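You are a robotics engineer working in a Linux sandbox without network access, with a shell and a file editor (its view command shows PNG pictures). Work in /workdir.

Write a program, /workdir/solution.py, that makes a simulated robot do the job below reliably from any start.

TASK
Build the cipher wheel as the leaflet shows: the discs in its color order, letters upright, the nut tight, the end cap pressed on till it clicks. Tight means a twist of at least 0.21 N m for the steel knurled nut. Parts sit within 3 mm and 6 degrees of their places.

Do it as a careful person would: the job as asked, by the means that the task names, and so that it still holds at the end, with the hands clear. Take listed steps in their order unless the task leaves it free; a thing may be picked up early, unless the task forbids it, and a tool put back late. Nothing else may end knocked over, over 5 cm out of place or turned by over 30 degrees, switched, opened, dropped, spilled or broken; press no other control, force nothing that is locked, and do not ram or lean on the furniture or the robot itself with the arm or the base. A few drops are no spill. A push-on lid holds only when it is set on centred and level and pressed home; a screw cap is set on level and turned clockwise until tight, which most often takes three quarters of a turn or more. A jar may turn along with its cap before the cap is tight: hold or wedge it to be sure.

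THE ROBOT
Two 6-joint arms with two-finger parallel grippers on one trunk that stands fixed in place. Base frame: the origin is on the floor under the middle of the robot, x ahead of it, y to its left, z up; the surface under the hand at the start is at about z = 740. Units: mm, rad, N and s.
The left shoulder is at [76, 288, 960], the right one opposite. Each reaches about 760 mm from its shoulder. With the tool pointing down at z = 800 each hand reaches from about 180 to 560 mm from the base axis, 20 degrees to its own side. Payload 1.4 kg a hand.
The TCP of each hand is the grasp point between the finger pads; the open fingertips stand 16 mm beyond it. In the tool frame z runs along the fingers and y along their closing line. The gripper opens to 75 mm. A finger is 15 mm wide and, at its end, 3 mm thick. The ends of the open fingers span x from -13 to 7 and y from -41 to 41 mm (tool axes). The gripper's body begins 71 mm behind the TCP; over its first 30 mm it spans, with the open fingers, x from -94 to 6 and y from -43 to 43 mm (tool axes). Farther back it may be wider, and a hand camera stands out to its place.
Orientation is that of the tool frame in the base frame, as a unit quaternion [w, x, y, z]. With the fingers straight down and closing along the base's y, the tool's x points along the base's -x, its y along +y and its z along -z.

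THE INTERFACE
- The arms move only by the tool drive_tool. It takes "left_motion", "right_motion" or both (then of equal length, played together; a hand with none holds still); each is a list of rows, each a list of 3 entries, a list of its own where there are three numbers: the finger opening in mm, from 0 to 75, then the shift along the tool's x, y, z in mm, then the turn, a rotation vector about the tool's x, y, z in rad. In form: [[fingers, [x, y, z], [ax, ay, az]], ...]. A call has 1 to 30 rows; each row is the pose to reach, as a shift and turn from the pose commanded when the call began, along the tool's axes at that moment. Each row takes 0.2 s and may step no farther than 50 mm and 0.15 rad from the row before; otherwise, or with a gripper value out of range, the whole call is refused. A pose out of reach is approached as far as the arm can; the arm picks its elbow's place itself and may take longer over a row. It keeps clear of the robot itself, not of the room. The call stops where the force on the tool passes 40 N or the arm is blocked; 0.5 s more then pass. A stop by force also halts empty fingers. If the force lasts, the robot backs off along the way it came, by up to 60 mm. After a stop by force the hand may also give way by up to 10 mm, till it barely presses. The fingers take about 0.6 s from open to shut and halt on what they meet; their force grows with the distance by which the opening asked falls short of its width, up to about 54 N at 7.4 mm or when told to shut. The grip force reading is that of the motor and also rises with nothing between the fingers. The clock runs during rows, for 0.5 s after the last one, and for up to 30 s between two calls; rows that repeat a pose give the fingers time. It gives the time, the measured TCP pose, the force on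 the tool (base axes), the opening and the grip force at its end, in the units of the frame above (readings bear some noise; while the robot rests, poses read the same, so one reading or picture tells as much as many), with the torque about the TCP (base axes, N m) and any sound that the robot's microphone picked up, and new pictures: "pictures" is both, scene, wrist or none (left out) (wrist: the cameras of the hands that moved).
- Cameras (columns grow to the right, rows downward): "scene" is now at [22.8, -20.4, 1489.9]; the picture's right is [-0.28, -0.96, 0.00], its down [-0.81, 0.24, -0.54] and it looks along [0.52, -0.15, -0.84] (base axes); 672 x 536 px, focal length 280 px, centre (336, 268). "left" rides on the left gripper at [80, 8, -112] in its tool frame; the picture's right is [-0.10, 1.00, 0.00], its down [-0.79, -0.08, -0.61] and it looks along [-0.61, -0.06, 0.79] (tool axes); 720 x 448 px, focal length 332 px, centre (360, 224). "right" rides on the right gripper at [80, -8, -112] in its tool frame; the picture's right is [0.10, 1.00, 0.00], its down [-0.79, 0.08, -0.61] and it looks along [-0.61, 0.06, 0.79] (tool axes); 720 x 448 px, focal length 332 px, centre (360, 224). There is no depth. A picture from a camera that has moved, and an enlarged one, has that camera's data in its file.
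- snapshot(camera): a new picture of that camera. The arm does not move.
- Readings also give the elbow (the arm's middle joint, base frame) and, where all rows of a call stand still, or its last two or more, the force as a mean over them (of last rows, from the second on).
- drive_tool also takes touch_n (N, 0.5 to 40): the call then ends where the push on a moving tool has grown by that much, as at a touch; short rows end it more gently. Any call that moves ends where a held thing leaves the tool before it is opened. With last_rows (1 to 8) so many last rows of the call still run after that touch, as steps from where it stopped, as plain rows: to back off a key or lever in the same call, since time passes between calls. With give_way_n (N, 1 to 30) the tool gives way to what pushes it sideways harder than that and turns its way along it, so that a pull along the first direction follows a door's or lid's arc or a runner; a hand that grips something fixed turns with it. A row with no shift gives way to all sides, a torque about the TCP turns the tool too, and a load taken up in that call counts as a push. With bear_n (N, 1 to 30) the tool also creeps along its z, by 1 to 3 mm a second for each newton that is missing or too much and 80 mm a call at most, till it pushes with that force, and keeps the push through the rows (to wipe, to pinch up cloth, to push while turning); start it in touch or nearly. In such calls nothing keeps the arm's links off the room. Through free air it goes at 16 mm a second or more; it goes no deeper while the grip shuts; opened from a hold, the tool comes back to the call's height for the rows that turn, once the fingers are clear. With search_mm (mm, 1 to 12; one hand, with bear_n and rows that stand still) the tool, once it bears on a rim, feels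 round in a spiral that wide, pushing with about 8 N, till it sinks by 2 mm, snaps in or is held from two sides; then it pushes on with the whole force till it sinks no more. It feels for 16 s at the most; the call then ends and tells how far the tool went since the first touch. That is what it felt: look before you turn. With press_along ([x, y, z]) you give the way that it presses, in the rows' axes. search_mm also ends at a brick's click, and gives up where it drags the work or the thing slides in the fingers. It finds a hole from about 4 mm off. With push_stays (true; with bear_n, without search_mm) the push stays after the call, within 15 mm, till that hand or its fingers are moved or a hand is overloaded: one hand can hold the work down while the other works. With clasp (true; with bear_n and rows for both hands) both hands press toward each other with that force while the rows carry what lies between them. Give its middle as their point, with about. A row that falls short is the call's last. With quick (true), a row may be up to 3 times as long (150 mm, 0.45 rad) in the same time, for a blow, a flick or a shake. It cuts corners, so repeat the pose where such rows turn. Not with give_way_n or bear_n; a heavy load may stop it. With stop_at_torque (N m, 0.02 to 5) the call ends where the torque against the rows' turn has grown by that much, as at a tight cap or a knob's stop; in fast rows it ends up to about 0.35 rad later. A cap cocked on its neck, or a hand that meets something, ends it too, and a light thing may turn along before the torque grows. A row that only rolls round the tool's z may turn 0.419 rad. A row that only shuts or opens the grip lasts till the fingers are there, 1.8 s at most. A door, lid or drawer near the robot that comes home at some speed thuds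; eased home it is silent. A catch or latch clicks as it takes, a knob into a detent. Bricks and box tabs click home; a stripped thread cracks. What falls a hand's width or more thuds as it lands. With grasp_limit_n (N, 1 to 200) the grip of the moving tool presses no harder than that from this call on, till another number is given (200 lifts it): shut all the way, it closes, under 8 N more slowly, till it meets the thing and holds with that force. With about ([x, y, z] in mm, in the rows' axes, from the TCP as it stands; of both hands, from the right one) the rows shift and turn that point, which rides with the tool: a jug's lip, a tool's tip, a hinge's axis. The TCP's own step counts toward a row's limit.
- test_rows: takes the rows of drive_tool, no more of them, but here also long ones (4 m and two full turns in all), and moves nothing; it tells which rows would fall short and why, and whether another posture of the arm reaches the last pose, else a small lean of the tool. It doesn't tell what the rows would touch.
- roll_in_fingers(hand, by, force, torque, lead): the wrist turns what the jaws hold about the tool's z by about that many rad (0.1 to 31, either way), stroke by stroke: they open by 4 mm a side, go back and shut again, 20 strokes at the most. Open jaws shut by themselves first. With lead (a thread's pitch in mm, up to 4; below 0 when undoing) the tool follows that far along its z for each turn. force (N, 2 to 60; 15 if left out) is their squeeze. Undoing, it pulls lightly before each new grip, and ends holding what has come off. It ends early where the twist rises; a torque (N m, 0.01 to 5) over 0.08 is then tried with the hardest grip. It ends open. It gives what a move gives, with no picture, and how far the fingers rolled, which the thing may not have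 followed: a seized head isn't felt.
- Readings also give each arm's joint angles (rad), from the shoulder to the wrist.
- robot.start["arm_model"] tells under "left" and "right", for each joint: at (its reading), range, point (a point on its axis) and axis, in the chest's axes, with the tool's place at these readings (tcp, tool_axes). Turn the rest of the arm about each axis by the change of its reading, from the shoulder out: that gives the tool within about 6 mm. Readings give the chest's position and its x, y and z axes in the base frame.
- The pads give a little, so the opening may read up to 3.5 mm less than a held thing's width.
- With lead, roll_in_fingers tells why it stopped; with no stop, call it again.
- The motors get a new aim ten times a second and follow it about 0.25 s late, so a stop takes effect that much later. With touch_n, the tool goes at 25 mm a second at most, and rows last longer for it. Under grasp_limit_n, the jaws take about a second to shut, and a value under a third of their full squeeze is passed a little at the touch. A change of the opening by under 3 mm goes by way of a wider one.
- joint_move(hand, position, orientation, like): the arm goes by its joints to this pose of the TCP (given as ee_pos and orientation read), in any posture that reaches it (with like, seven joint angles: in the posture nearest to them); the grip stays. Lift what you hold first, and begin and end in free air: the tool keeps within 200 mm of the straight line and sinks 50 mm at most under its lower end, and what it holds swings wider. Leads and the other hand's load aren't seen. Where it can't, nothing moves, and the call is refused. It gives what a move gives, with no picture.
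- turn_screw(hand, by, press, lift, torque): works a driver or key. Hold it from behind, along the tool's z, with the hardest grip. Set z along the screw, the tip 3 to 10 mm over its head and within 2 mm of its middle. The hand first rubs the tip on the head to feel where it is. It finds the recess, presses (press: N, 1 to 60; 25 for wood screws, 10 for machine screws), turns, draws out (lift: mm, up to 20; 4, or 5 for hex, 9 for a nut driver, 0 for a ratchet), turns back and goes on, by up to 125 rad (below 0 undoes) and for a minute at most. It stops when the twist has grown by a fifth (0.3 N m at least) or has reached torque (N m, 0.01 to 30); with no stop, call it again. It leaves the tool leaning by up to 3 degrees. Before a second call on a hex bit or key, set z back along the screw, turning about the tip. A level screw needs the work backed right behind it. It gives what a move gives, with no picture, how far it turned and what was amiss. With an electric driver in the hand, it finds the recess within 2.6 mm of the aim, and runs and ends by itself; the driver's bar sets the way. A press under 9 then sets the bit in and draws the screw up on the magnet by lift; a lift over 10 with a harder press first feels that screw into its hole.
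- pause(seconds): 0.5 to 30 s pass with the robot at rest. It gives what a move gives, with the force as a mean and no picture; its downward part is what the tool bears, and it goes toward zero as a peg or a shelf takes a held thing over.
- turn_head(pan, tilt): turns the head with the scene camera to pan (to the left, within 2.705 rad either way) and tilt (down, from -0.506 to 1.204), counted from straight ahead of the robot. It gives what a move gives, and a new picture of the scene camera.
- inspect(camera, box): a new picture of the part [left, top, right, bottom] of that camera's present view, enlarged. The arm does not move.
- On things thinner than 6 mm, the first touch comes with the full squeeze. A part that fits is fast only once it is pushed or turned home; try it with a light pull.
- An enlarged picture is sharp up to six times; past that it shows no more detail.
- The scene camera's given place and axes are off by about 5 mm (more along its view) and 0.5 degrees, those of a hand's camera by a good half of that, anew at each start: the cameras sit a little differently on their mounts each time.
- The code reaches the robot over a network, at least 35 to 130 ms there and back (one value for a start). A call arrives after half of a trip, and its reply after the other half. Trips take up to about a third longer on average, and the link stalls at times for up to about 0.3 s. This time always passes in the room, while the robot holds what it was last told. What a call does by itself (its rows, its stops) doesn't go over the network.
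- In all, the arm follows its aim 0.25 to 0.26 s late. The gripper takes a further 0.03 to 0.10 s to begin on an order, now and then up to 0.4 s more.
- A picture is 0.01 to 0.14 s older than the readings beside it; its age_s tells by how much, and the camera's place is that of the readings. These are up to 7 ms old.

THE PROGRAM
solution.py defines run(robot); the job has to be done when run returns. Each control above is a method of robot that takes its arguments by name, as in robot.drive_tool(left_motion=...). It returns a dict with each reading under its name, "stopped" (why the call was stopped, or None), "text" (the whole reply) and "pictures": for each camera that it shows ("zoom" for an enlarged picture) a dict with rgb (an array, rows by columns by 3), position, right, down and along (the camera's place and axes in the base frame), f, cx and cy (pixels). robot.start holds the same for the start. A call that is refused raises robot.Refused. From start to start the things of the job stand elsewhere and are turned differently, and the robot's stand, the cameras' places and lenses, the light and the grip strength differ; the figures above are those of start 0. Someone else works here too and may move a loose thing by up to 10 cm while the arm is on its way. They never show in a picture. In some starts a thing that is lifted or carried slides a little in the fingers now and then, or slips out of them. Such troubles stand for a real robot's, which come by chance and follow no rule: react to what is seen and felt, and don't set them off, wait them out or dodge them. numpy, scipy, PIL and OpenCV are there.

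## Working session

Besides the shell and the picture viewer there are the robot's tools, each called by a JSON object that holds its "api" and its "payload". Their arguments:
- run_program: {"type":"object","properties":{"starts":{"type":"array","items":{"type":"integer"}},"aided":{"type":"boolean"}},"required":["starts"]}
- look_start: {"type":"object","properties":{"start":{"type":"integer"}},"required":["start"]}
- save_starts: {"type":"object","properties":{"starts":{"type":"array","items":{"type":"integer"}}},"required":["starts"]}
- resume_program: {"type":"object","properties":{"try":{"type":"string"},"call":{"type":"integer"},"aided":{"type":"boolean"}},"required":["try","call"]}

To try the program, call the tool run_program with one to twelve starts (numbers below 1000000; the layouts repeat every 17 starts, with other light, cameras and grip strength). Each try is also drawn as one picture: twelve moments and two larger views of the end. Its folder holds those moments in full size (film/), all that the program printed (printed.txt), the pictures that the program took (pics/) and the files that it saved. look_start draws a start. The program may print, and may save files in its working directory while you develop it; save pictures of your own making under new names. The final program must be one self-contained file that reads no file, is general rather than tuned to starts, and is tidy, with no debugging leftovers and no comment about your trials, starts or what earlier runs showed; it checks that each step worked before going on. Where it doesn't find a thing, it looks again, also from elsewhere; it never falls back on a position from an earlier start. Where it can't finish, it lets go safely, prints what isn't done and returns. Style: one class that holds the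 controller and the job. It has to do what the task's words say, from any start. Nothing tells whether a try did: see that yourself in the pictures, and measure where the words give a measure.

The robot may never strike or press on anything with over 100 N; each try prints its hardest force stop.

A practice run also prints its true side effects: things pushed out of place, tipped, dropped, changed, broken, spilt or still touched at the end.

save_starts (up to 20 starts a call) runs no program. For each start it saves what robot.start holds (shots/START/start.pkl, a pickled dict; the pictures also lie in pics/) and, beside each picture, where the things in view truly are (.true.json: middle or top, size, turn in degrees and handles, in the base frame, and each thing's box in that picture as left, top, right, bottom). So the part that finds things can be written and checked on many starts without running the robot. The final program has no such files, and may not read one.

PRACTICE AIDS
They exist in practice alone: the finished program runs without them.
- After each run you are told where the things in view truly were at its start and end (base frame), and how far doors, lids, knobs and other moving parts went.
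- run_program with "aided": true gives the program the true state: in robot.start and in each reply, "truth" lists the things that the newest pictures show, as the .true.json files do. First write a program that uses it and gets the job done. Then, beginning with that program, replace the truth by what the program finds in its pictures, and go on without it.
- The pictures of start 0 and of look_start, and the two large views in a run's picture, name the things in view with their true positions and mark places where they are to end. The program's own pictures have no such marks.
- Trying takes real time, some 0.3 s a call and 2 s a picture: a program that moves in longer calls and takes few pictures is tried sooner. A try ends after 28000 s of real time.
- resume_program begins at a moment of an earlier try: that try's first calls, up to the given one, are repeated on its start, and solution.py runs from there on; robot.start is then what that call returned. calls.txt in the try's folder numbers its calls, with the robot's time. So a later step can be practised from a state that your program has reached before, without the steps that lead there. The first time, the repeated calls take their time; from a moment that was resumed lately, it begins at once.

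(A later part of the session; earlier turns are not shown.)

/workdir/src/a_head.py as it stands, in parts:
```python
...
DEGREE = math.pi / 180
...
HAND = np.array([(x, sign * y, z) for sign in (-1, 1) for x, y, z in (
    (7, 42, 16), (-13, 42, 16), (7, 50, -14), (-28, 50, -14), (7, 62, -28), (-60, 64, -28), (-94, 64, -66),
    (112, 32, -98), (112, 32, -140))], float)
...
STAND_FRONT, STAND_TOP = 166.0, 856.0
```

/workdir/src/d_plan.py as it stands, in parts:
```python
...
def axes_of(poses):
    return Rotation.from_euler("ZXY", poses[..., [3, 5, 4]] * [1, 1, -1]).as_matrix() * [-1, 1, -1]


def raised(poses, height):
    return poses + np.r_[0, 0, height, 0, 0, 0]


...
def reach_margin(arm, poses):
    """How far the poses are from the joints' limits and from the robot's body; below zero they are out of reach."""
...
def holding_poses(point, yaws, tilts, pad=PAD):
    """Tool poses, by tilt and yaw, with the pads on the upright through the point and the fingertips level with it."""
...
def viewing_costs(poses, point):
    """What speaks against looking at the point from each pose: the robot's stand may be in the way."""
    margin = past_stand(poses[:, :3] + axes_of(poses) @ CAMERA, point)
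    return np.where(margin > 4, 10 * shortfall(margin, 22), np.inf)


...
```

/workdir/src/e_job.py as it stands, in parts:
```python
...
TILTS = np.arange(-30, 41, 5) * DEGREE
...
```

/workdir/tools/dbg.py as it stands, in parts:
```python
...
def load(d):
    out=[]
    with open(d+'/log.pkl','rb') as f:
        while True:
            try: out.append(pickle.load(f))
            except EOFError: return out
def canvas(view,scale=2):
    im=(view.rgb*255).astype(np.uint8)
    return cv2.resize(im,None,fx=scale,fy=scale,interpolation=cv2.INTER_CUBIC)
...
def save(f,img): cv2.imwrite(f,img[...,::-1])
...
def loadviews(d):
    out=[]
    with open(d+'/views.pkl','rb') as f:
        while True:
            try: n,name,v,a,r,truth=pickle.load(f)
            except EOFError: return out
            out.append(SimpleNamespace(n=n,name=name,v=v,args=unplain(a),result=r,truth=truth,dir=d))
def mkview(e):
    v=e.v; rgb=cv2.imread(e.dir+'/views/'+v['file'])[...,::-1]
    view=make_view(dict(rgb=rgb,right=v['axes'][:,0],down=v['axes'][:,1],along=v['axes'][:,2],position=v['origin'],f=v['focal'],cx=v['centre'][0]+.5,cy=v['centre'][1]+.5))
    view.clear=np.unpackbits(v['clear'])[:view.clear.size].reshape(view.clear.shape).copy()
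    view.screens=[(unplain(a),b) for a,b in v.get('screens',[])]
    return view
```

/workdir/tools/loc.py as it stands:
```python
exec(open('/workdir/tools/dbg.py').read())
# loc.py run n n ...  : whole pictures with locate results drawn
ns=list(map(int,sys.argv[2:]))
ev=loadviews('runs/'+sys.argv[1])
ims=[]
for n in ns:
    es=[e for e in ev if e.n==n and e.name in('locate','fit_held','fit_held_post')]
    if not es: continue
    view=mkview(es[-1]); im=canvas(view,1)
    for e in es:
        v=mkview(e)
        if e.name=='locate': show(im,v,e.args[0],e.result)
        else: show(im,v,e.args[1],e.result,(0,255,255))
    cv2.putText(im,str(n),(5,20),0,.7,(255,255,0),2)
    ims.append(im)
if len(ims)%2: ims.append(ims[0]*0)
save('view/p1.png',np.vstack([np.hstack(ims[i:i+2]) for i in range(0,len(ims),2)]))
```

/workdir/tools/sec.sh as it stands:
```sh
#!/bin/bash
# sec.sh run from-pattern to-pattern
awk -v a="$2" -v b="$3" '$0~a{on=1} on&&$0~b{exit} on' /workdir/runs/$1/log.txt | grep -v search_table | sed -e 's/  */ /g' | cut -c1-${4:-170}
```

{"api": "run_program", "payload": {"starts": [2007,2010,2011,2004], "aided": true}}

```text
start 2007: the program ran to its end; ended at 178 s after 63 calls; force stops 0; side effects: none; picture: runs/023_start2007/film.png
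truly, at the start (base frame, mm): green iron foot middle [358.0, 106.0, 810.0], turned -91.0 degrees; blue cipher disc middle [258.0, -101.0, 746.0], turned 61.0 degrees; yellow cipher disc middle [456.0, 332.0, 746.0], turned -151.0 degrees; red cipher disc middle [231.0, 96.0, 746.0], turned -101.0 degrees; white cipher disc middle [342.0, -38.0, 746.0], turned -135.0 degrees; purple cipher disc middle [444.0, 182.0, 746.0], turned 80.0 degrees; orange cipher disc middle [257.0, -6.0, 746.0], turned -60.0 degrees; teal cipher disc middle [348.0, 242.0, 746.0], turned 52.0 degrees; brass post middle [419.0, -33.0, 799.0], turned 83.0 degrees; brass post middle [413.0, -80.0, 799.0], turned 83.0 degrees; maple bridge middle [233.0, 199.0, 745.0], turned -72.0 degrees; steel knurled nut middle [257.0, 300.0, 747.0], turned -38.0 degrees; white end cap middle [242.0, 408.0, 750.0], turned 129.0 degrees; post holder middle [416.0, -56.0, 748.0], turned -97.0 degrees; brass thumb nut middle [325.0, 394.0, 747.0], turned 90.0 degrees; letter block middle [380.0, 440.0, 756.0], turned -87.0 degrees
truly, at the end (base frame, mm): green iron foot middle [358.0, 106.0, 810.0], turned -91.0 degrees; blue cipher disc middle [258.0, -101.0, 746.0], turned 61.0 degrees; yellow cipher disc middle [411.0, 266.0, 746.0], turned -152.0 degrees; red cipher disc middle [292.0, 142.0, 746.0], turned -101.0 degrees; white cipher disc middle [342.0, -38.0, 746.0], turned -135.0 degrees; purple cipher disc middle [444.0, 182.0, 746.0], turned 80.0 degrees; orange cipher disc middle [257.0, -6.0, 746.0], turned -60.0 degrees; teal cipher disc middle [348.0, 242.0, 746.0], turned 52.0 degrees; brass post middle [419.0, -33.0, 799.0], turned 83.0 degrees; brass post middle [582.0, 255.0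, 747.0], turned 99.0 degrees; maple bridge middle [233.0, 199.0, 745.0], turned -72.0 degrees; steel knurled nut middle [283.0, 395.0, 747.0], turned -36.0 degrees; white end cap middle [297.0, 300.0, 750.0], turned 127.0 degrees; pencil middle [571.0, 461.0, 827.0], turned 91.0 degrees; colored pencil middle [571.0, 469.0, 826.0], turned 90.0 degrees; pencil pot middle [589.0, 469.0, 788.0], turned 90.0 degrees
truly, parts that move: hole punch lever turns from 0 (shut) to 27 (open) degrees: -0 at the start, -0 to -0 on the way, -0 at the end

start 2010: the program ran to its end; ended at 183 s after 72 calls; force stops 0; side effects: none; picture: runs/023_start2010/film.png
truly, at the start (base frame, mm): green iron foot middle [403.0, 101.0, 810.0], turned 179.0 degrees; blue cipher disc middle [238.0, -113.0, 746.0], turned 87.0 degrees; yellow cipher disc middle [414.0, 255.0, 746.0], turned -176.0 degrees; red cipher disc middle [462.0, 371.0, 746.0], turned 97.0 degrees; white cipher disc middle [353.0, -102.0, 746.0], turned -142.0 degrees; purple cipher disc middle [277.0, 279.0, 746.0], turned 2.0 degrees; orange cipher disc middle [299.0, -14.0, 746.0], turned -21.0 degrees; teal cipher disc middle [223.0, 128.0, 746.0], turned 1.0 degrees; brass post middle [449.0, -31.0, 799.0], turned 108.0 degrees; brass post middle [463.0, -77.0, 799.0], turned 108.0 degrees; maple bridge middle [302.0, 91.0, 745.0], turned -87.0 degrees; steel knurled nut middle [314.0, 187.0, 747.0], turned 59.0 degrees; white end cap middle [403.0, 305.0, 750.0], turned 92.0 degrees; brass thumb nut middle [325.0, 394.0, 747.0], turned 90.0 degrees; post holder middle [456.0, -54.0, 748.0], turned -72.0 degrees; brass thumb nut middle [305.0, 448.0, 747.0], turned 90.0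 degrees
truly, at the end (base frame, mm): green iron foot middle [403.0, 101.0, 810.0], turned 179.0 degrees; blue cipher disc middle [238.0, -113.0, 746.0], turned 87.0 degrees; yellow cipher disc middle [412.0, 219.0, 746.0], turned -176.0 degrees; red cipher disc middle [435.0, 279.0, 746.0], turned 100.0 degrees; white cipher disc middle [353.0, -102.0, 746.0], turned -142.0 degrees; purple cipher disc middle [277.0, 279.0, 746.0], turned 2.0 degrees; orange cipher disc middle [299.0, -14.0, 746.0], turned -21.0 degrees; teal cipher disc middle [223.0, 128.0, 746.0], turned 1.0 degrees; brass post middle [449.0, -31.0, 799.0], turned 107.0 degrees; brass post middle [547.0, 266.0, 747.0], turned 91.0 degrees; maple bridge middle [267.0, 163.0, 745.0], turned -87.0 degrees; steel knurled nut middle [359.0, 183.0, 747.0], turned 59.0 degrees; white end cap middle [399.0, 209.0, 762.0], turned 93.0 degrees; cipher leaflet middle [293.0, -467.0, 873.0], turned -86.0 degrees; pencil middle [571.0, 460.0, 827.0], turned 91.0 degrees; letter block middle [380.0, 440.0, 756.0], turned -87.0 degrees
truly, parts that move: hole punch lever turns from 0 (shut) to 27 (open) degrees: -0 at the start, -0 to -0 on the way, -0 at the end

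start 2011: the program ran to its end; ended at 196 s after 77 calls; force stops 0; side effects: cipher knob on the floor; picture: runs/023_start2011/film.png
truly, at the start (base frame, mm): green iron foot middle [388.0, 24.0, 810.0], turned -125.0 degrees; blue cipher disc middle [357.0, -122.0, 746.0], turned 87.0 degrees; yellow cipher disc middle [488.0, 286.0, 746.0], turned 118.0 degrees; red cipher disc middle [330.0, 156.0, 746.0], turned 178.0 degrees; white cipher disc middle [504.0, 59.0, 746.0], turned 157.0 degrees; purple cipher disc middle [495.0, 187.0, 746.0], turned -7.0 degrees; orange cipher disc middle [287.0, -97.0, 746.0], turned 172.0 degrees; teal cipher disc middle [397.0, 153.0, 746.0], turned -86.0 degrees; brass post middle [447.0, -115.0, 799.0], turned 68.0 degrees; brass post middle [430.0, -160.0, 799.0], turned 68.0 degrees; maple bridge middle [276.0, 41.0, 745.0], turned 102.0 degrees; steel knurled nut middle [326.0, 308.0, 747.0], turned 136.0 degrees; white end cap middle [358.0, 237.0, 750.0], turned 29.0 degrees; brass thumb nut middle [375.0, 344.0, 747.0], turned 90.0 degrees; brass thumb nut middle [355.0, 398.0, 747.0], turned 90.0 degrees; letter block middle [430.0, 390.0, 756.0], turned -87.0 degrees
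truly, at the end (base frame, mm): green iron foot middle [388.0, 24.0, 810.0], turned -125.0 degrees; blue cipher disc middle [357.0, -122.0, 746.0], turned 87.0 degrees; yellow cipher disc middle [433.0, 195.0, 746.0], turned 108.0 degrees; red cipher disc middle [367.0, 139.0, 755.0], turned 99.0 degrees; white cipher disc middle [504.0, 59.0, 746.0], turned 157.0 degrees; purple cipher disc middle [495.0, 187.0, 746.0], turned -7.0 degrees; orange cipher disc middle [287.0, -97.0, 746.0], turned 172.0 degrees; teal cipher disc middle [397.0, 153.0, 746.0], turned -86.0 degrees; brass post middle [447.0, -115.0, 799.0], turned 68.0 degrees; brass post middle [456.0, -64.0, 747.0], turned 131.0 degrees; maple bridge middle [322.0, 71.0, 752.0], turned 87.0 degrees; steel knurled nut middle [359.0, 205.0, 747.0], turned 136.0 degrees; post holder middle [438.0, -137.0, 748.0], turned -112.0 degrees; red stamp handle middle [310.0, 520.0, 768.0], turned -90.0 degrees; brass thumb nut middle [355.0, 398.0, 747.0], turned 90.0 degrees; hole punch lever middle [602.0, -250.0, 795.0], turned to -0.0 degrees (shut 0.0, open 27.0)
truly, parts that move: hole punch lever turns from 0 (shut) to 27 (open) degrees: -0 at the start, -0 to -0 on the way, -0 at the end

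start 2004: the program ran to its end; ended at 234 s after 89 calls; force stops 0; side effects: none; picture: runs/023_start2004/film.png
truly, at the start (base frame, mm): green iron foot middle [437.0, -24.0, 810.0], turned -46.0 degrees; blue cipher disc middle [262.0, -223.0, 746.0], turned 83.0 degrees; yellow cipher disc middle [460.0, 268.0, 746.0], turned -20.0 degrees; red cipher disc middle [331.0, 107.0, 746.0], turned -175.0 degrees; white cipher disc middle [351.0, -176.0, 746.0], turned -115.0 degrees; purple cipher disc middle [408.0, 110.0, 746.0], turned -63.0 degrees; orange cipher disc middle [267.0, -116.0, 746.0], turned -44.0 degrees; teal cipher disc middle [381.0, 231.0, 746.0], turned 58.0 degrees; brass post middle [438.0, -166.0, 799.0], turned 110.0 degrees; brass post middle [454.0, -211.0, 799.0], turned 110.0 degrees; maple bridge middle [244.0, -1.0, 745.0], turned -116.0 degrees; steel knurled nut middle [269.0, 112.0, 747.0], turned -174.0 degrees; white end cap middle [311.0, 222.0, 750.0], turned 4.0 degrees; brass thumb nut middle [325.0, 294.0, 747.0], turned 90.0 degrees; letter block middle [380.0, 340.0, 756.0], turned -87.0 degrees; brass thumb nut middle [305.0, 348.0, 747.0], turned 90.0 degrees
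truly, at the end (base frame, mm): green iron foot middle [437.0, -24.0, 810.0], turned -46.0 degrees; blue cipher disc middle [262.0, -223.0, 746.0], turned 83.0 degrees; yellow cipher disc middle [447.0, 156.0, 746.0], turned -20.0 degrees; red cipher disc middle [385.0, 6.0, 763.0], turned -175.0 degrees; white cipher disc middle [351.0, -176.0, 746.0], turned -115.0 degrees; purple cipher disc middle [408.0, 110.0, 746.0], turned -63.0 degrees; orange cipher disc middle [267.0, -116.0, 746.0], turned -44.0 degrees; teal cipher disc middle [381.0, 231.0, 746.0], turned 58.0 degrees; brass post middle [282.0, -64.0, 747.0], turned 128.0 degrees; brass post middle [454.0, -211.0, 799.0], turned 110.0 degrees; maple bridge middle [336.0, -42.0, 753.0], turned -103.0 degrees; steel knurled nut middle [349.0, 10.0, 747.0], turned -174.0 degrees; white end cap middle [374.0, 136.0, 750.0], turned 4.0 degrees; red stamp handle middle [260.0, 470.0, 768.0], turned -90.0 degrees; brass thumb nut middle [305.0, 348.0, 747.0], turned 90.0 degrees; letter frame middle [324.0, 470.0, 765.0], turned -90.0 degrees
truly, parts that move: hole punch lever turns from 0 (shut) to 27 (open) degrees: -0 at the start, -0 to -0 on the way, -0 at the end
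```

```bash
cd /workdir; for s in 2007 2010 2011 2004; do echo == $s; grep -h "EXP\|cwd\|!!" runs/023_start$s/log.txt | sed -e 's/  */ /g' -e 's/\.0//g' | cut -c1-170; done; python3 - <<'EOF'
exec(open('/workdir/tools/dbg.py').read())
for s in (2011,2004):
    print([ (t['name'],t['centre'],t['tilt']) for t in load('runs/023_start%d'%s)[-1][2].get('truth',[]) if 'knob' in t['name'] or 'cap' in t['name']])
EOF
```

```text
== 2007
 0 0 cwd /workdir/runs/023_start2007
 23 84.7 EXP start 14.674791201955598 [([419, -33, 799], 0, 83), ([566, 244, 862], 52, 113)]
 24 86.5 EXP 12 14.4 13.5 [([419, -33, 799], 0, 83), ([566, 244, 862], 52, 112)]
 25 88.6 EXP 8 5.7 13.6 [([419, -33, 799], 0, 83), ([558, 244, 854], 35, 113)]
 26 90.7 EXP 6 6.8 13.6 [([419, -33, 799], 0, 83), ([558, 244, 854], 34, 114)]
 27 92.9 EXP 4 5.9 13.6 [([419, -33, 799], 0, 83), ([557, 244, 853], 34, 114)]
 28 95 EXP 3 6.4 13.6 [([419, -33, 799], 0, 83), ([557, 244, 853], 34, 114)]
 29 97 EXP 2 6 13.6 [([419, -33, 799], 0, 83), ([557, 244, 853], 34, 114)]
 30 99 EXP 1.5 5.5 13.8 [([419, -33, 799], 0, 83), ([556, 244, 852], 32, 114)]
 31 101.7 EXP 1 5.6 13.8 [([419, -33, 799], 0, 83), ([556, 245, 852], 31, 115)]
 42 124.2 EXP drop end cap [309. 302.3 931.8]
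 43 128.1 !! sight the nut is not where it was seen
 43 128.1 EXP the nut is not where it was seen
 50 142.5 EXP drop yellow disc [419.4 261. 930.5]
 57 158.1 EXP drop red disc [302.4 135.2 930.9]
 57 158.1 !! relay the bridge is out of reach
 57 158.1 EXP the bridge is out of reach
 61 163.3 EXP lies brass post [([419, -33, 799], 0, 83), ([582, 255, 747], 90, 99)]
 61 163.3 EXP lies end cap [([297, 300, 750], 0, 127)]
 61 163.3 EXP lies knurled [([283, 395, 747], 0, -36)]
 61 163.3 EXP lies yellow cipher [([411, 266, 746], 0, -152)]
 61 163.3 EXP lies red cipher [([292, 142, 746], 0, -101)]
 61 163.3 EXP lies bridge [([233, 199, 745], 0, -72)]
== 2010
 0 0 cwd /workdir/runs/023_start2010
 22 79.6 EXP start 24.42500764895641 [([449, -31, 799], 0, 107), ([560, 263, 875], 52, 135)]
 23 81.4 EXP 12 14.8 13.8 [([449, -31, 799], 0, 107), ([559, 262, 873], 50, 135)]
 24 83.5 EXP 8 6 13.9 [([449, -31, 799], 0, 107), ([546, 262, 862], 25, 141)]
 25 85.6 EXP 6 6.5 13.9 [([449, -31, 799], 0, 107), ([546, 262, 862], 25, 141)]
 26 87.7 EXP 4 6.9 13.9 [([449, -31, 799], 0, 107), ([546, 262, 862], 25, 141)]
 27 89.6 EXP 3 6.8 13.9 [([449, -31, 799], 0, 107), ([546, 262, 862], 25, 141)]
 28 91.8 EXP 2 7.2 13.9 [([449, -31, 799], 0, 107), ([546, 262, 862], 25, 141)]
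 29 93.9 EXP 1.5 5.8 13.9 [([449, -31, 799], 0, 107), ([545, 262, 862], 24, 141)]
 30 96.6 EXP 1 5.9 13.9 [([449, -31, 799], 0, 107), ([545, 262, 862], 23, 141)]
 40 114.3 EXP drop end cap [409.7 237.4 931. ]
 47 127.6 EXP drop nut [365.6 178.2 930.7]
 54 139.4 EXP drop yellow disc [416.7 212.3 932.4]
 61 152.2 EXP drop red disc [440.1 271.7 931.1]
 65 162.4 EXP the bridge does not stay in its place
 70 170.6 EXP lies brass post [([449, -31, 799], 0, 107), ([547, 266, 747], 90, 91)]
 70 170.6 EXP lies end cap [([399, 209, 762], 0, 93)]
 70 170.6 EXP lies knurled [([359, 183, 747], 0, 59)]
 70 170.6 EXP lies yellow cipher [([412, 219, 746], 0, -176)]
 70 170.6 EXP lies red cipher [([435, 279, 746], 0, 100)]
 70 170.6 EXP lies bridge [([267, 163, 745], 0, -87)]
== 2011
 0 0 cwd /workdir/runs/023_start2011
 22 82.6 EXP start 14.77654051675024 [([447, -115, 799], 0, 68), ([510, -15, 878], 53, 117)]
 23 84.6 EXP 12 14.8 13.3 [([447, -115, 799], 0, 68), ([510, -15, 878], 53, 117)]
 24 86.6 EXP 8 6.6 13.4 [([447, -115, 799], 0, 68), ([509, -15, 877], 50, 117)]
 25 88.7 EXP 6 6.3 13.4 [([447, -115, 799], 0, 68), ([509, -15, 876], 49, 117)]
 26 90.8 EXP 4 6.4 13.4 [([447, -115, 799], 0, 68), ([509, -15, 876], 49, 117)]
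 27 92.9 EXP 3 6.7 13.4 [([447, -115, 799], 0, 68), ([509, -15, 876], 49, 117)]
 28 95 EXP 2 6.8 13.4 [([447, -115, 799], 0, 68), ([509, -15, 876], 49, 117)]
 29 97 EXP 1.5 5.8 13.7 [([447, -115, 799], 0, 68), ([507, -16, 874], 47, 116)]
 30 99.9 EXP 1 5.8 13.7 [([447, -115, 799], 0, 68), ([507, -17, 873], 45, 116)]
 42 125.3 EXP drop end cap [374.8 175.6 929.9]
 49 137.2 EXP drop nut [359.5 208. 931.5]
 56 149.6 EXP drop yellow disc [439.6 200.5 932. ]
 63 162.1 EXP drop red disc [361.3 133.1 929.7]
 70 174.4 EXP drop bridge [336.1 70.8 931.4]
 75 182 EXP lies brass post [([447, -115, 799], 0, 68), ([456, -64, 747], 90, 131)]
 75 182 EXP lies end cap []
 75 182 EXP lies knurled [([359, 205, 747], 0, 136)]
 75 182 EXP lies yellow cipher [([433, 195, 746], 0, 108)]
 75 182 EXP lies red cipher [([367, 139, 755], 157, 99)]
 75 182 EXP lies bridge [([322, 71, 752], 90, 87)]
== 2004
 0 0 cwd /workdir/runs/023_start2004
 25 84.8 EXP start -0.24880885416240223 [([336, -16, 852], 53, 144), ([454, -211, 799], 0, 110)]
 26 86.6 EXP 12 13 13.5 [([337, -15, 853], 53, 144), ([454, -211, 799], 0, 110)]
 27 88.7 EXP 8 10.8 13.6 [([337, -16, 853], 53, 144), ([454, -211, 799], 0, 110)]
 28 90.7 EXP 6 5.4 13.6 [([332, -21, 846], 40, 146), ([454, -211, 799], 0, 110)]
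 29 92.8 EXP 4 6.1 13.6 [([331, -23, 844], 35, 147), ([454, -211, 799], 0, 110)]
 30 94.8 EXP 3 5.7 13.5 [([330, -23, 843], 34, 147), ([454, -211, 799], 0, 110)]
 31 96.9 EXP 2 5.7 13.5 [([330, -23, 843], 33, 147), ([454, -211, 799], 0, 110)]
 32 98.9 EXP 1.5 5.3 13.5 [([330, -24, 843], 33, 147), ([454, -211, 799], 0, 110)]
 33 103.1 EXP 1 5 13.5 [([330, -24, 843], 31, 148), ([454, -211, 799], 0, 110)]
 46 129.9 EXP drop end cap [375. 132.5 931.1]
 56 152.9 EXP drop nut [348. -0.7 932. ]
 65 175.8 EXP drop yellow disc [450.8 156.1 930.8]
 74 197.4 EXP drop red disc [383.3 -4.1 930.8]
 81 209.4 EXP drop bridge [338.6 -57.9 930.2]
 86 217.1 EXP lies brass post [([282, -64, 747], 90, 128), ([454, -211, 799], 0, 110)]
 86 217.1 EXP lies end cap [([374, 136, 750], 0, 4)]
 86 217.1 EXP lies knurled [([349, 10, 747], 0, -174)]
 86 217.1 EXP lies yellow cipher [([447, 156, 746], 0, -20)]
 86 217.1 EXP lies red cipher [([385, 6, 763], 0, -175)]
 86 217.1 EXP lies bridge [([336, -42, 753], 9, -103)]
[]
[('white end cap', [374.0, 136.0, 750.0], 0)]
```

```bash
cd /workdir && ls -d runs/0* | wc -l; for d in runs/0*; do if [ -f $d/log.txt ]; then grep -H "slipped" $d/log.txt | grep '!!' | sed -e 's/log.txt: *//' -e 's/has slipped.*//' -e 's/runs\///'; fi; done; for d in runs/0*; do grep -l "add end cap" $d/log.txt 2>/dev/null; done | sed 's/.*start//; s/\/.*//' | sort -n | uniq | tr '\n' ' '
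```

```text
56
018_start42/162 405.0 !! add the bridge 
018_start42/187 461.6 !! grasp the nut 
018_start43/29  84.1 !! put_down the foot 
018_start43/217 512.6 !! add the bridge 
018_start52/75 214.0 !! grasp the orange disc 
021_start52/120 319.0 !! grasp the second post 
021_start52/175 463.5 !! peek the nut 
22 24 34 36 37 38 39 40 41 42 43 44 45 47 48 49 51 52 54 
```

```bash
cd /workdir && python3 - <<'EOF'
exec(open('/workdir/tools/dbg.py').read())
ims=[]
for s in (2007,2010,2011,2004):
    ev=loadviews('runs/023_start%d'%s)
    e=[e for e in ev if e.name=='search_table'][-(1 if s in(2011,2004) else 2)]
    ims.append(cv2.resize(canvas(mkview(e),1),(560,448)))
    e=[e for e in ev if e.name=='locate'][-1]
    ims.append(canvas(mkview(e),1))
save('view/p1.png',np.vstack([np.hstack(ims[i:i+2]) for i in range(0,8,2)]))
EOF
```

```text
(no output)
```

View /workdir/view/p1.png

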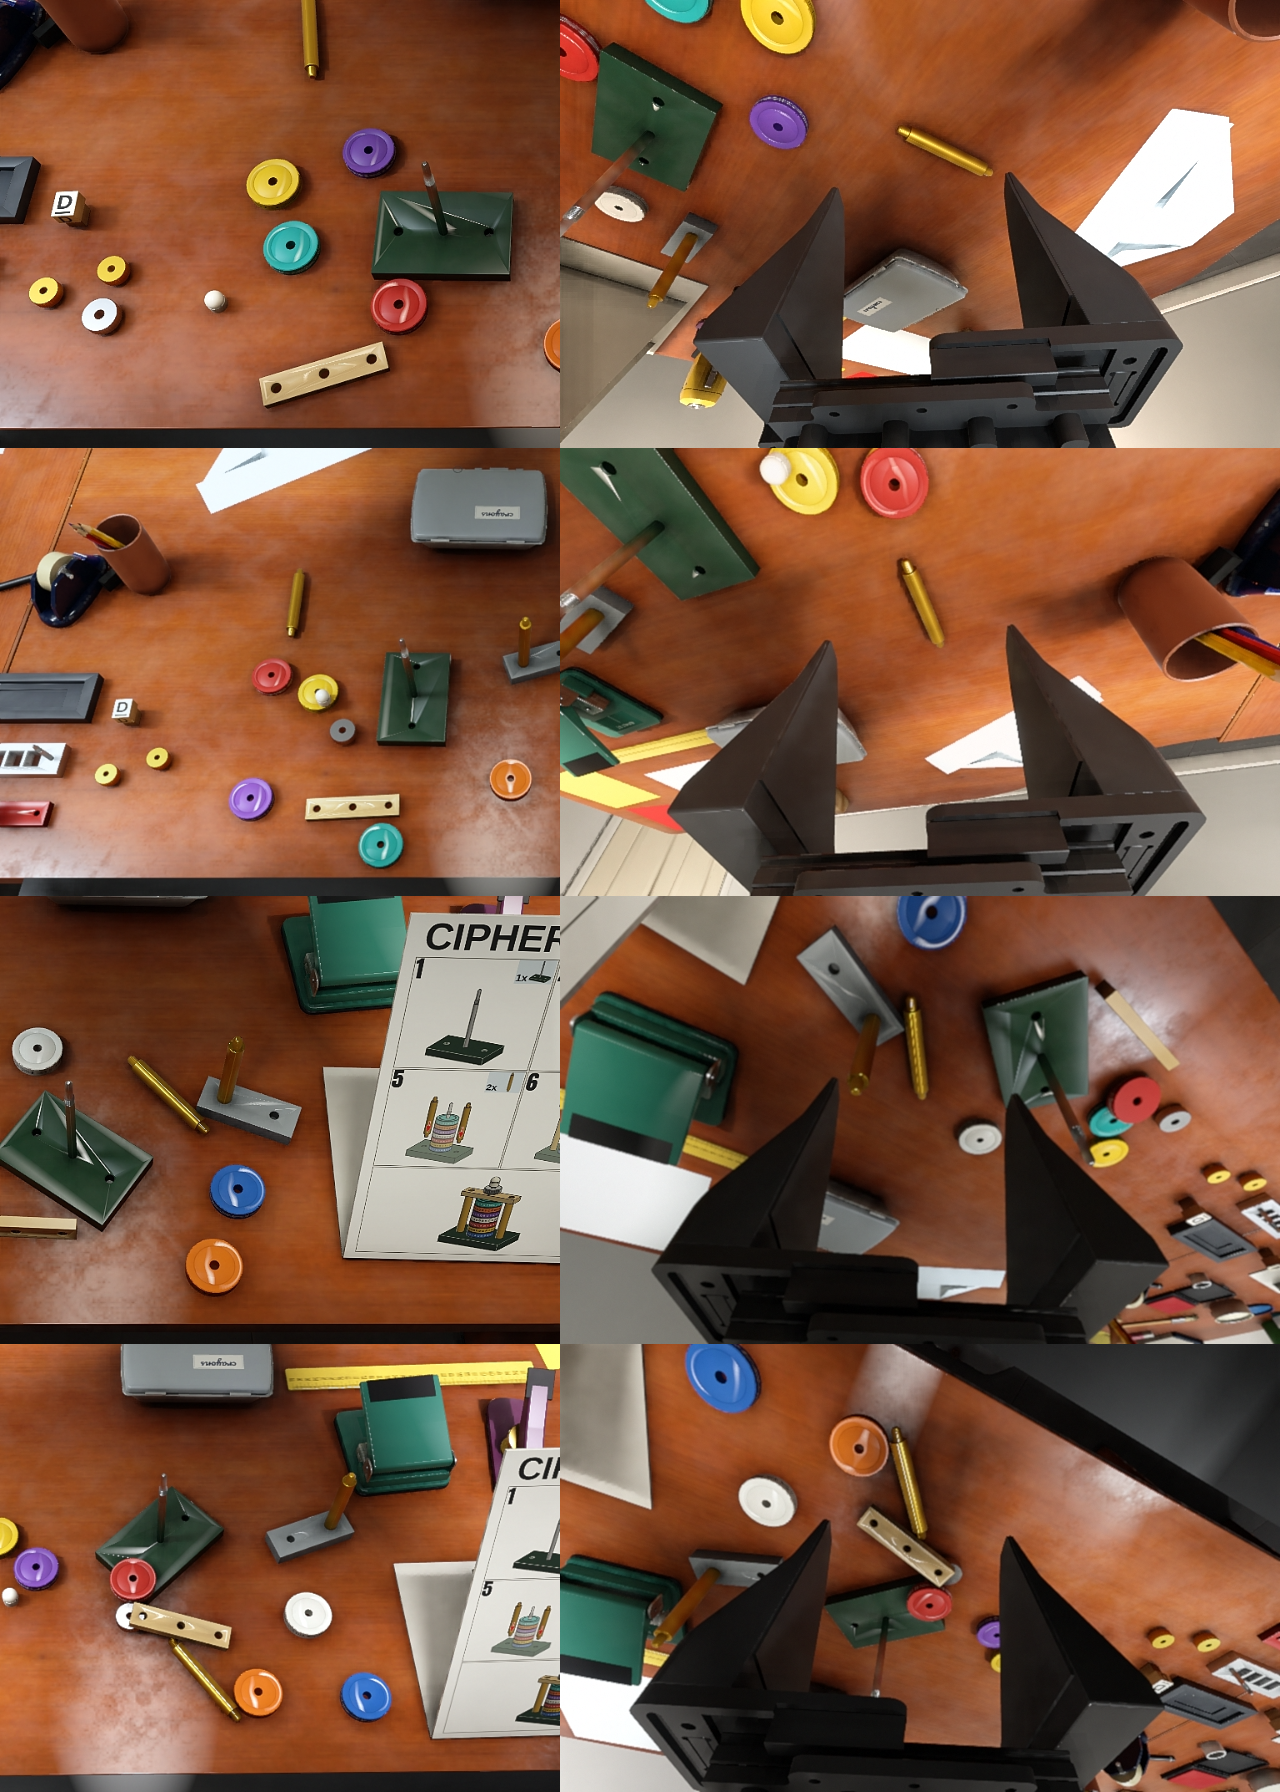

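```bash
cd /workdir && tools/sec.sh 023_start2007 '^ 42 ' '^ 44 ' 150; grep -A3 "^ 43.*search" runs/023_start2007/log.txt | head -3; tools/sec.sh 023_start2007 '^ 57 ' '^ 58 ' 150 | head -14;  tools/sec.sh 023_start2010 '^ 61 ' '^ 66 ' 150; python3 tools/loc.py 023_start2007 43; cp view/p1.png /tmp/a.png; python3 tools/loc.py 023_start2010 62 63; python3 -c "
import cv2,numpy as np
cv2.imwrite('view/p1.png',np.vstack([cv2.imread('/tmp/a.png'),cv2.imread('view/p1.png')]))"
```

```text
 42 124.2 drive l 1 [294.4 300.3 931.9] gap 49.4 F [-0.4, 0.1, 0.3] M [0.02, -0.01, 0.0] ['heard: thud']
 42 124.2 EXP drop end cap [309. 302.3 931.8]
 42 124.2 plan left cost 0.7 tilt 0 take yaw -80
 43 128.1 drive l 15 [247.9 295.5 802.1] gap 51.6 F [0.6, 0.7, -0.6] M [0.01, -0.02, -0.05] 
 43 128.1 locate steel m 0.03 q 0.03 d [-15.5 15.9 -0.6] yaw 0.0 lean [-0. 0.] 0.1s
 43 128.1 locate steel m 0.16 q 0.16 d [-3.1 -0.1 0.3] yaw 0.0 lean [0. 0.] 0.1s
 43 128.1 locate steel m 0.12 q 0.20 d [-3. 2.1 -8.2] yaw 0.0 lean [-0. 0.1] 0.1s
 43 128.1 !! sight the nut is not where it was seen
 43 128.1 EXP the nut is not where it was seen
 43 128.1 plan left cost 0.2 tilt 5 take yaw -0
 43 128.1     search_table steel 0.13@193,348 0.11@193,334 0.1s
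 43 128.1     locate steel m 0.16 q 0.16 d [-3.1 -0.1  0.3] yaw 0.0 lean [0. 0.] 0.1s
 43 128.1     locate steel m 0.12 q 0.20 d [-3.   2.1 -8.2] yaw 0.0 lean [-0.   0.1] 0.1s
 57 158.1 drive l 1 [287.8 133.2 931.7] gap 49.5 F [0.9, -0.6, -0.1] M [0.01, 0.02, 0.02] ['heard: thud']
 57 158.1 EXP drop red disc [302.4 135.2 930.9]
 57 158.1 plan None
 57 158.1 == relay bridge
 57 158.1 plan None
 57 158.1 plan None
 57 158.1 plan None
 57 158.1 plan None
 57 158.1 plan None
 57 158.1 plan None
 57 158.1 !! relay the bridge is out of reach
 57 158.1 EXP the bridge is out of reach
 57 158.1 == survey
 61 152.2 drive l 1 [430.7 278.2 931.2] gap 49.7 F [-0.7, 0.7, 0.2] M [-0.04, 0.0, -0.01] ['heard: thud']
 61 152.2 EXP drop red disc [440.1 271.7 931.1]
 61 152.2 plan left cost 0.3 tilt 0 take yaw -88
 62 157.5 drive l 18 [298.6 94.6 802. ] gap 45.0 F [0.2, -0.2, 0.2] M [0.04, 0.01, -0.01] 
 62 157.5 locate maple m 0.42 q 0.61 d [-16.1 15.6 -0.6] yaw 0.9 lean [1.3 0.1] 0.3s
 62 157.5 plan left cost 0.3 tilt 0 take yaw -87
 63 159.1 drive l 3 [283.2 110.7 800.9] gap 45.0 F [1.0, -0.8, -1.2] M [0.01, 0.01, -0.02] 
 63 159.1 locate maple m 0.34 q 0.53 d [-16.7 13.1 -0.3] yaw -0.4 lean [ 1. -0.] 0.3s
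 63 159.1 plan left cost 11.5 tilt 10 take yaw -87
 64 160.8 drive l 4 [265.8 125.4 802.2] gap 45.0 F [-0.5, 0.4, -0.5] M [0.03, 0.03, -0.04] 
 64 160.8 locate maple m 0.41 q 0.56 d [-0.3 25.1 2. ] yaw -0.1 lean [ 0. -0.] 0.3s
 64 160.8 plan left cost 12.9 tilt 5 take yaw -87
 65 162.4 drive l 3 [265.4 148.6 803.7] gap 45.0 F [-0.4, 0.1, 0.5] M [0.02, 0.02, 0.03] 
 65 162.4 locate maple m 0.86 q 0.94 d [-0.5 16. -0.3] yaw 0.0 lean [-0.9 -0.9] 0.3s
 65 162.4 EXP the bridge does not stay in its place
 65 162.4 == survey
```

View /workdir/view/p1.png

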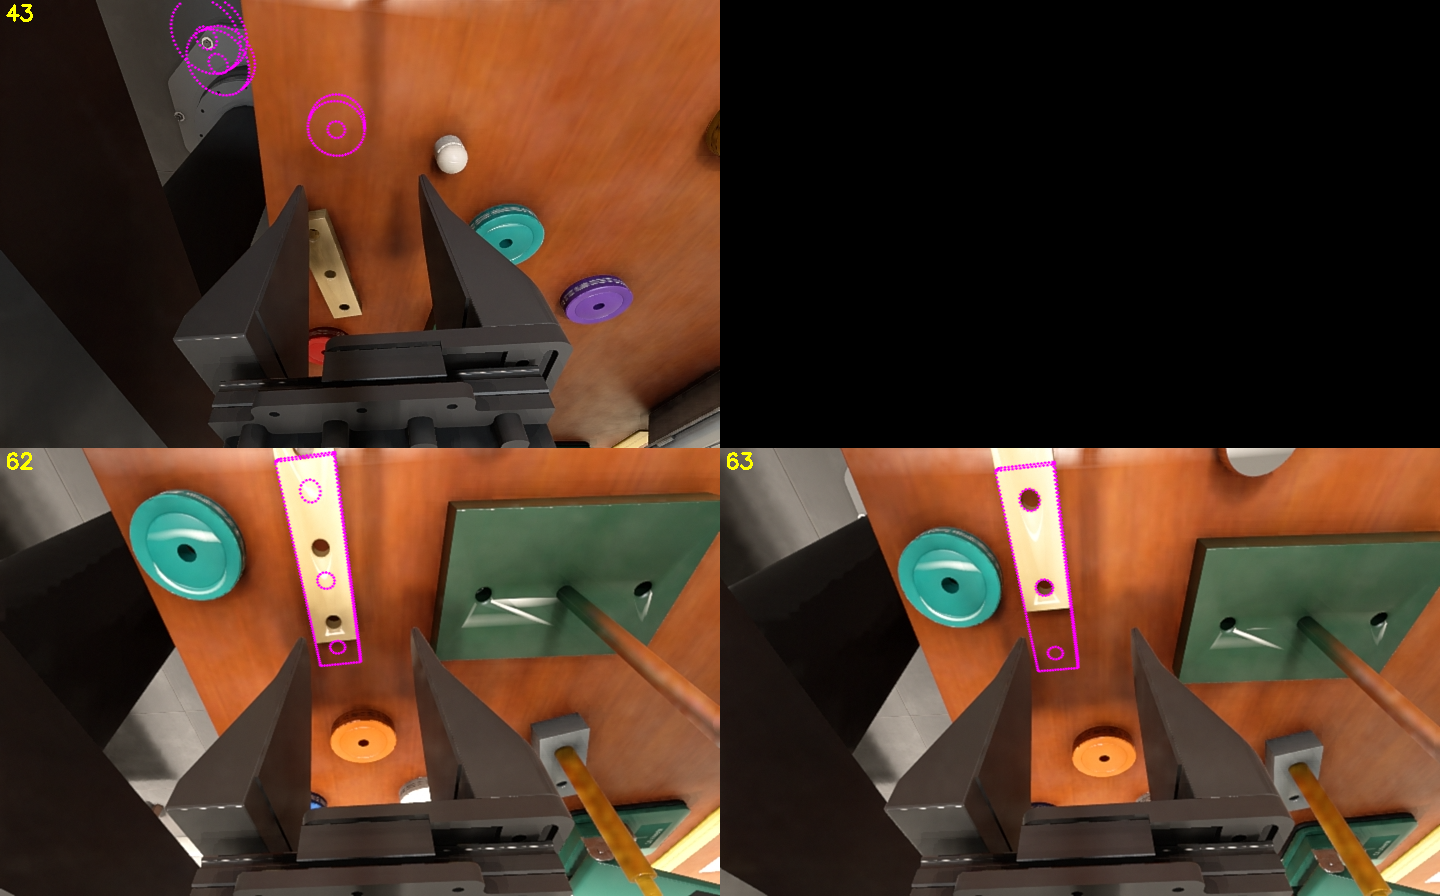

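```bash
cd /workdir && grep "maple\|  lean \[" runs/023_start2007/log.txt | grep -v locate | head; cat > /tmp/b.py <<'EOF'
exec(open('/workdir/tools/dbg.py').read())
np.set_printoptions(precision=0)
for shift,pos in (([0,0,0],[233,199]),([6,0,0],[228,199]),([3,3,0],[226,203])):
    arm=SimpleNamespace(side=1,shift=np.array(shift,float),lean=np.eye(3))
    P=holding_poses(np.r_[pos,742.],[-72*DEGREE],TILTS)
    print(shift,pos,reach_margin(arm,P),reach_margin(arm,raised(P,44)),viewing_costs(raised(P,44),np.r_[pos,750.]))
    hand=P[:,None,:3]+HAND@np.swapaxes(axes_of(P),1,2)
    s=(hand-arm.shift-[STAND_FRONT,0,STAND_TOP])[...,[0,2]].max(2)
    print(s.min(1),HAND[s.argmin(1)][[4,6,8]])
EOF
python3 /tmp/b.py
```

```text
  6  12.7     search_table maple 0.81@240,194 0.38@237,204 0.4s
  6  12.7     search_table maple 0.33@419,-191 0.31@391,-190 1.4s
  7  28.8     lean [3.  2.8 0.1] shift [14.6  2.   2. ]
 10  42.7     lean [ 1.3  0.1 -1.9] shift [ 5.1  3.3 -0.4]
 15  52.6     search_table maple 0.81@240,194 0.39@237,204 0.4s
 15  52.6     search_table maple 0.33@419,-191 0.31@332,-187 1.2s
 61 163.3     search_table maple 0.81@240,194 0.39@237,204 0.3s
 61 163.3     search_table maple 0.34@419,-191 0.32@391,-190 0.9s
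[0, 0, 0] [233, 199] [ 11.  10.   9.   8.   7.   6.   1.  -1.  -4.  -6.  -8. -15. -17. -19. -20.] [ 11.  10.   9.   8.   7.   6.   5.   4.   3.   2.   1.  -9. -11. -11. -19.] [0. 0. 0. 0. 0. 0. 0. 0. 0. 0. 0. 0. 0. 0. 0.]
[ 11.  10.   9.   8.   7.   6.   1.  -1.  -4.  -6.  -8. -15. -17. -19. -20.] [[  7. -62. -28.]
 [112. -32. -98.]
 [112. -32. -98.]]
[6, 0, 0] [228, 199] [  0.  -1.  -2.  -3.  -4.  -5.  -6. -10. -15. -17. -19. -20. -28. -30. -31.] [  0.  -1.  -2.  -3.  -4.  -5.  -6.  -7.  -8.  -9. -10. -11. -22. -22. -23.] [0. 0. 0. 0. 0. 0. 0. 0. 0. 0. 0. 0. 0. 0. 0.]
[  0.  -1.  -2.  -3.  -4.  -5.  -6. -10. -15. -17. -19. -20. -28. -30. -31.] [[  7. -62. -28.]
 [  7. -62. -28.]
 [112. -32. -98.]]
[3, 3, 0] [226, 203] [  1.   0.  -1.  -2.  -3.  -4.  -5. -10. -14. -16. -18. -19. -27. -29. -30.] [  1.   0.  -1.  -2.  -3.  -4.  -5.  -6.  -7.  -8.  -9. -11. -21. -21. -22.] [0. 0. 0. 0. 0. 0. 0. 0. 0. 0. 0. 0. 0. 0. 1.]
[  1.   0.  -1.  -2.  -3.  -4.  -5. -10. -14. -16. -18. -19. -27. -29. -30.] [[  7. -62. -28.]
 [  7. -62. -28.]
 [112. -32. -98.]]
```

```bash
cd /workdir && ls dev tools; grep -l test_rows -r dev tools runs/*/solution.py | head; f=$(grep -l test_rows runs/*/solution.py | tail -1); d=$(dirname $f); echo $d; ls $d; head -c 1800 $d/printed.txt
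```

```text
dev:
base.py
body.npy
colours.pkl
e1.py
e2.py
e3.py
e4.py
e4lib.py
e5.py
e6.py
e7.py
e8.py
vis0.py

tools:
axle.py
bias.py
body.py
body2.py
col.py
colours.py
colours2.py
colours3.py
crop.py
d1.py
dbg.py
dims.py
ed.py
f1.py
f2.py
f3.py
h1.py
held.py
kin0.py
layouts.py
lg.sh
loc.py
mock.py
mont.py
neg.py
over.py
p1.py
p2.py
p3.py
postfit.py
s1.py
sec.sh
slide.py
t1.py
t2.py
t3.py
tw.py
runs/017_start35/solution.py
runs/020_start52/solution.py
runs/020_start52
calls.txt
film
film.png
pics
printed.txt
solution.py
199 -50 -10 30 model 214.0 true (209.0, "the arm would meet the robot's body") 
199 -50 -10 66 model 214.0 true (209.0, "the arm would meet the robot's body") 
199 -50 0 30 model 262.0 true (215.0, "the arm would meet the robot's body") 
199 -50 0 66 model 262.0 true (215.0, "the arm would meet the robot's body") 
199 -50 15 30 model 276.0 true (248.0, "the arm would meet the robot's body") 
199 -50 15 66 model 276.0 true (248.0, "the arm would meet the robot's body") 
199 -72 -10 30 model 225.0 true left hand would fall short: row 3, 4 (row 3: the arm would meet the other arm; short by 146.0 mm and EARLY
199 -72 -10 66 model 225.0 true left hand would fall short: row 3, 4 (row 3: the arm would meet the other arm; short by 146.0 mm and EARLY
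199 -72 0 30 model 231.0 true (229.0, "the arm would meet the robot's body") 
199 -72 0 66 model 231.0 true (229.0, "the arm would meet the robot's body") 
199 -72 15 30 model 237.0 true (233.0, "the arm would meet the robot's body") 
199 -72 15 66 model 237.0 true (233.0, "the arm would meet the robot's body") 
199 -90 -10 30 model 229.0 true left hand would fall short: row 2, 3, 4 (row 2: the arm would meet the other arm; short by 7.0 mm an EARLY
199 -90 -10 66 model 229.0 true left hand would fall short: row 2, 3, 4 (row 2: the arm would meet the other arm; short by 7.0 mm an EARLY
199 -90 0 30 model 229.0 true (229.0, "the arm would meet the robot's body") 
199 -90 0 66 model 229.0 true (229.0, "the arm would meet the robot's body") 
199 -90 15 30 model 229.0 true (229.0, "the arm would meet the robot's body") 
199 -90 15 66 model 229.0 true (229.0, "the arm would meet the robot's body") 
199 -110 -10 30 model 261.0 true (258.0, "the arm would meet the robot's body") 
199 -110 -10 66 model 261.0 true (258.0, "the arm would meet 
```

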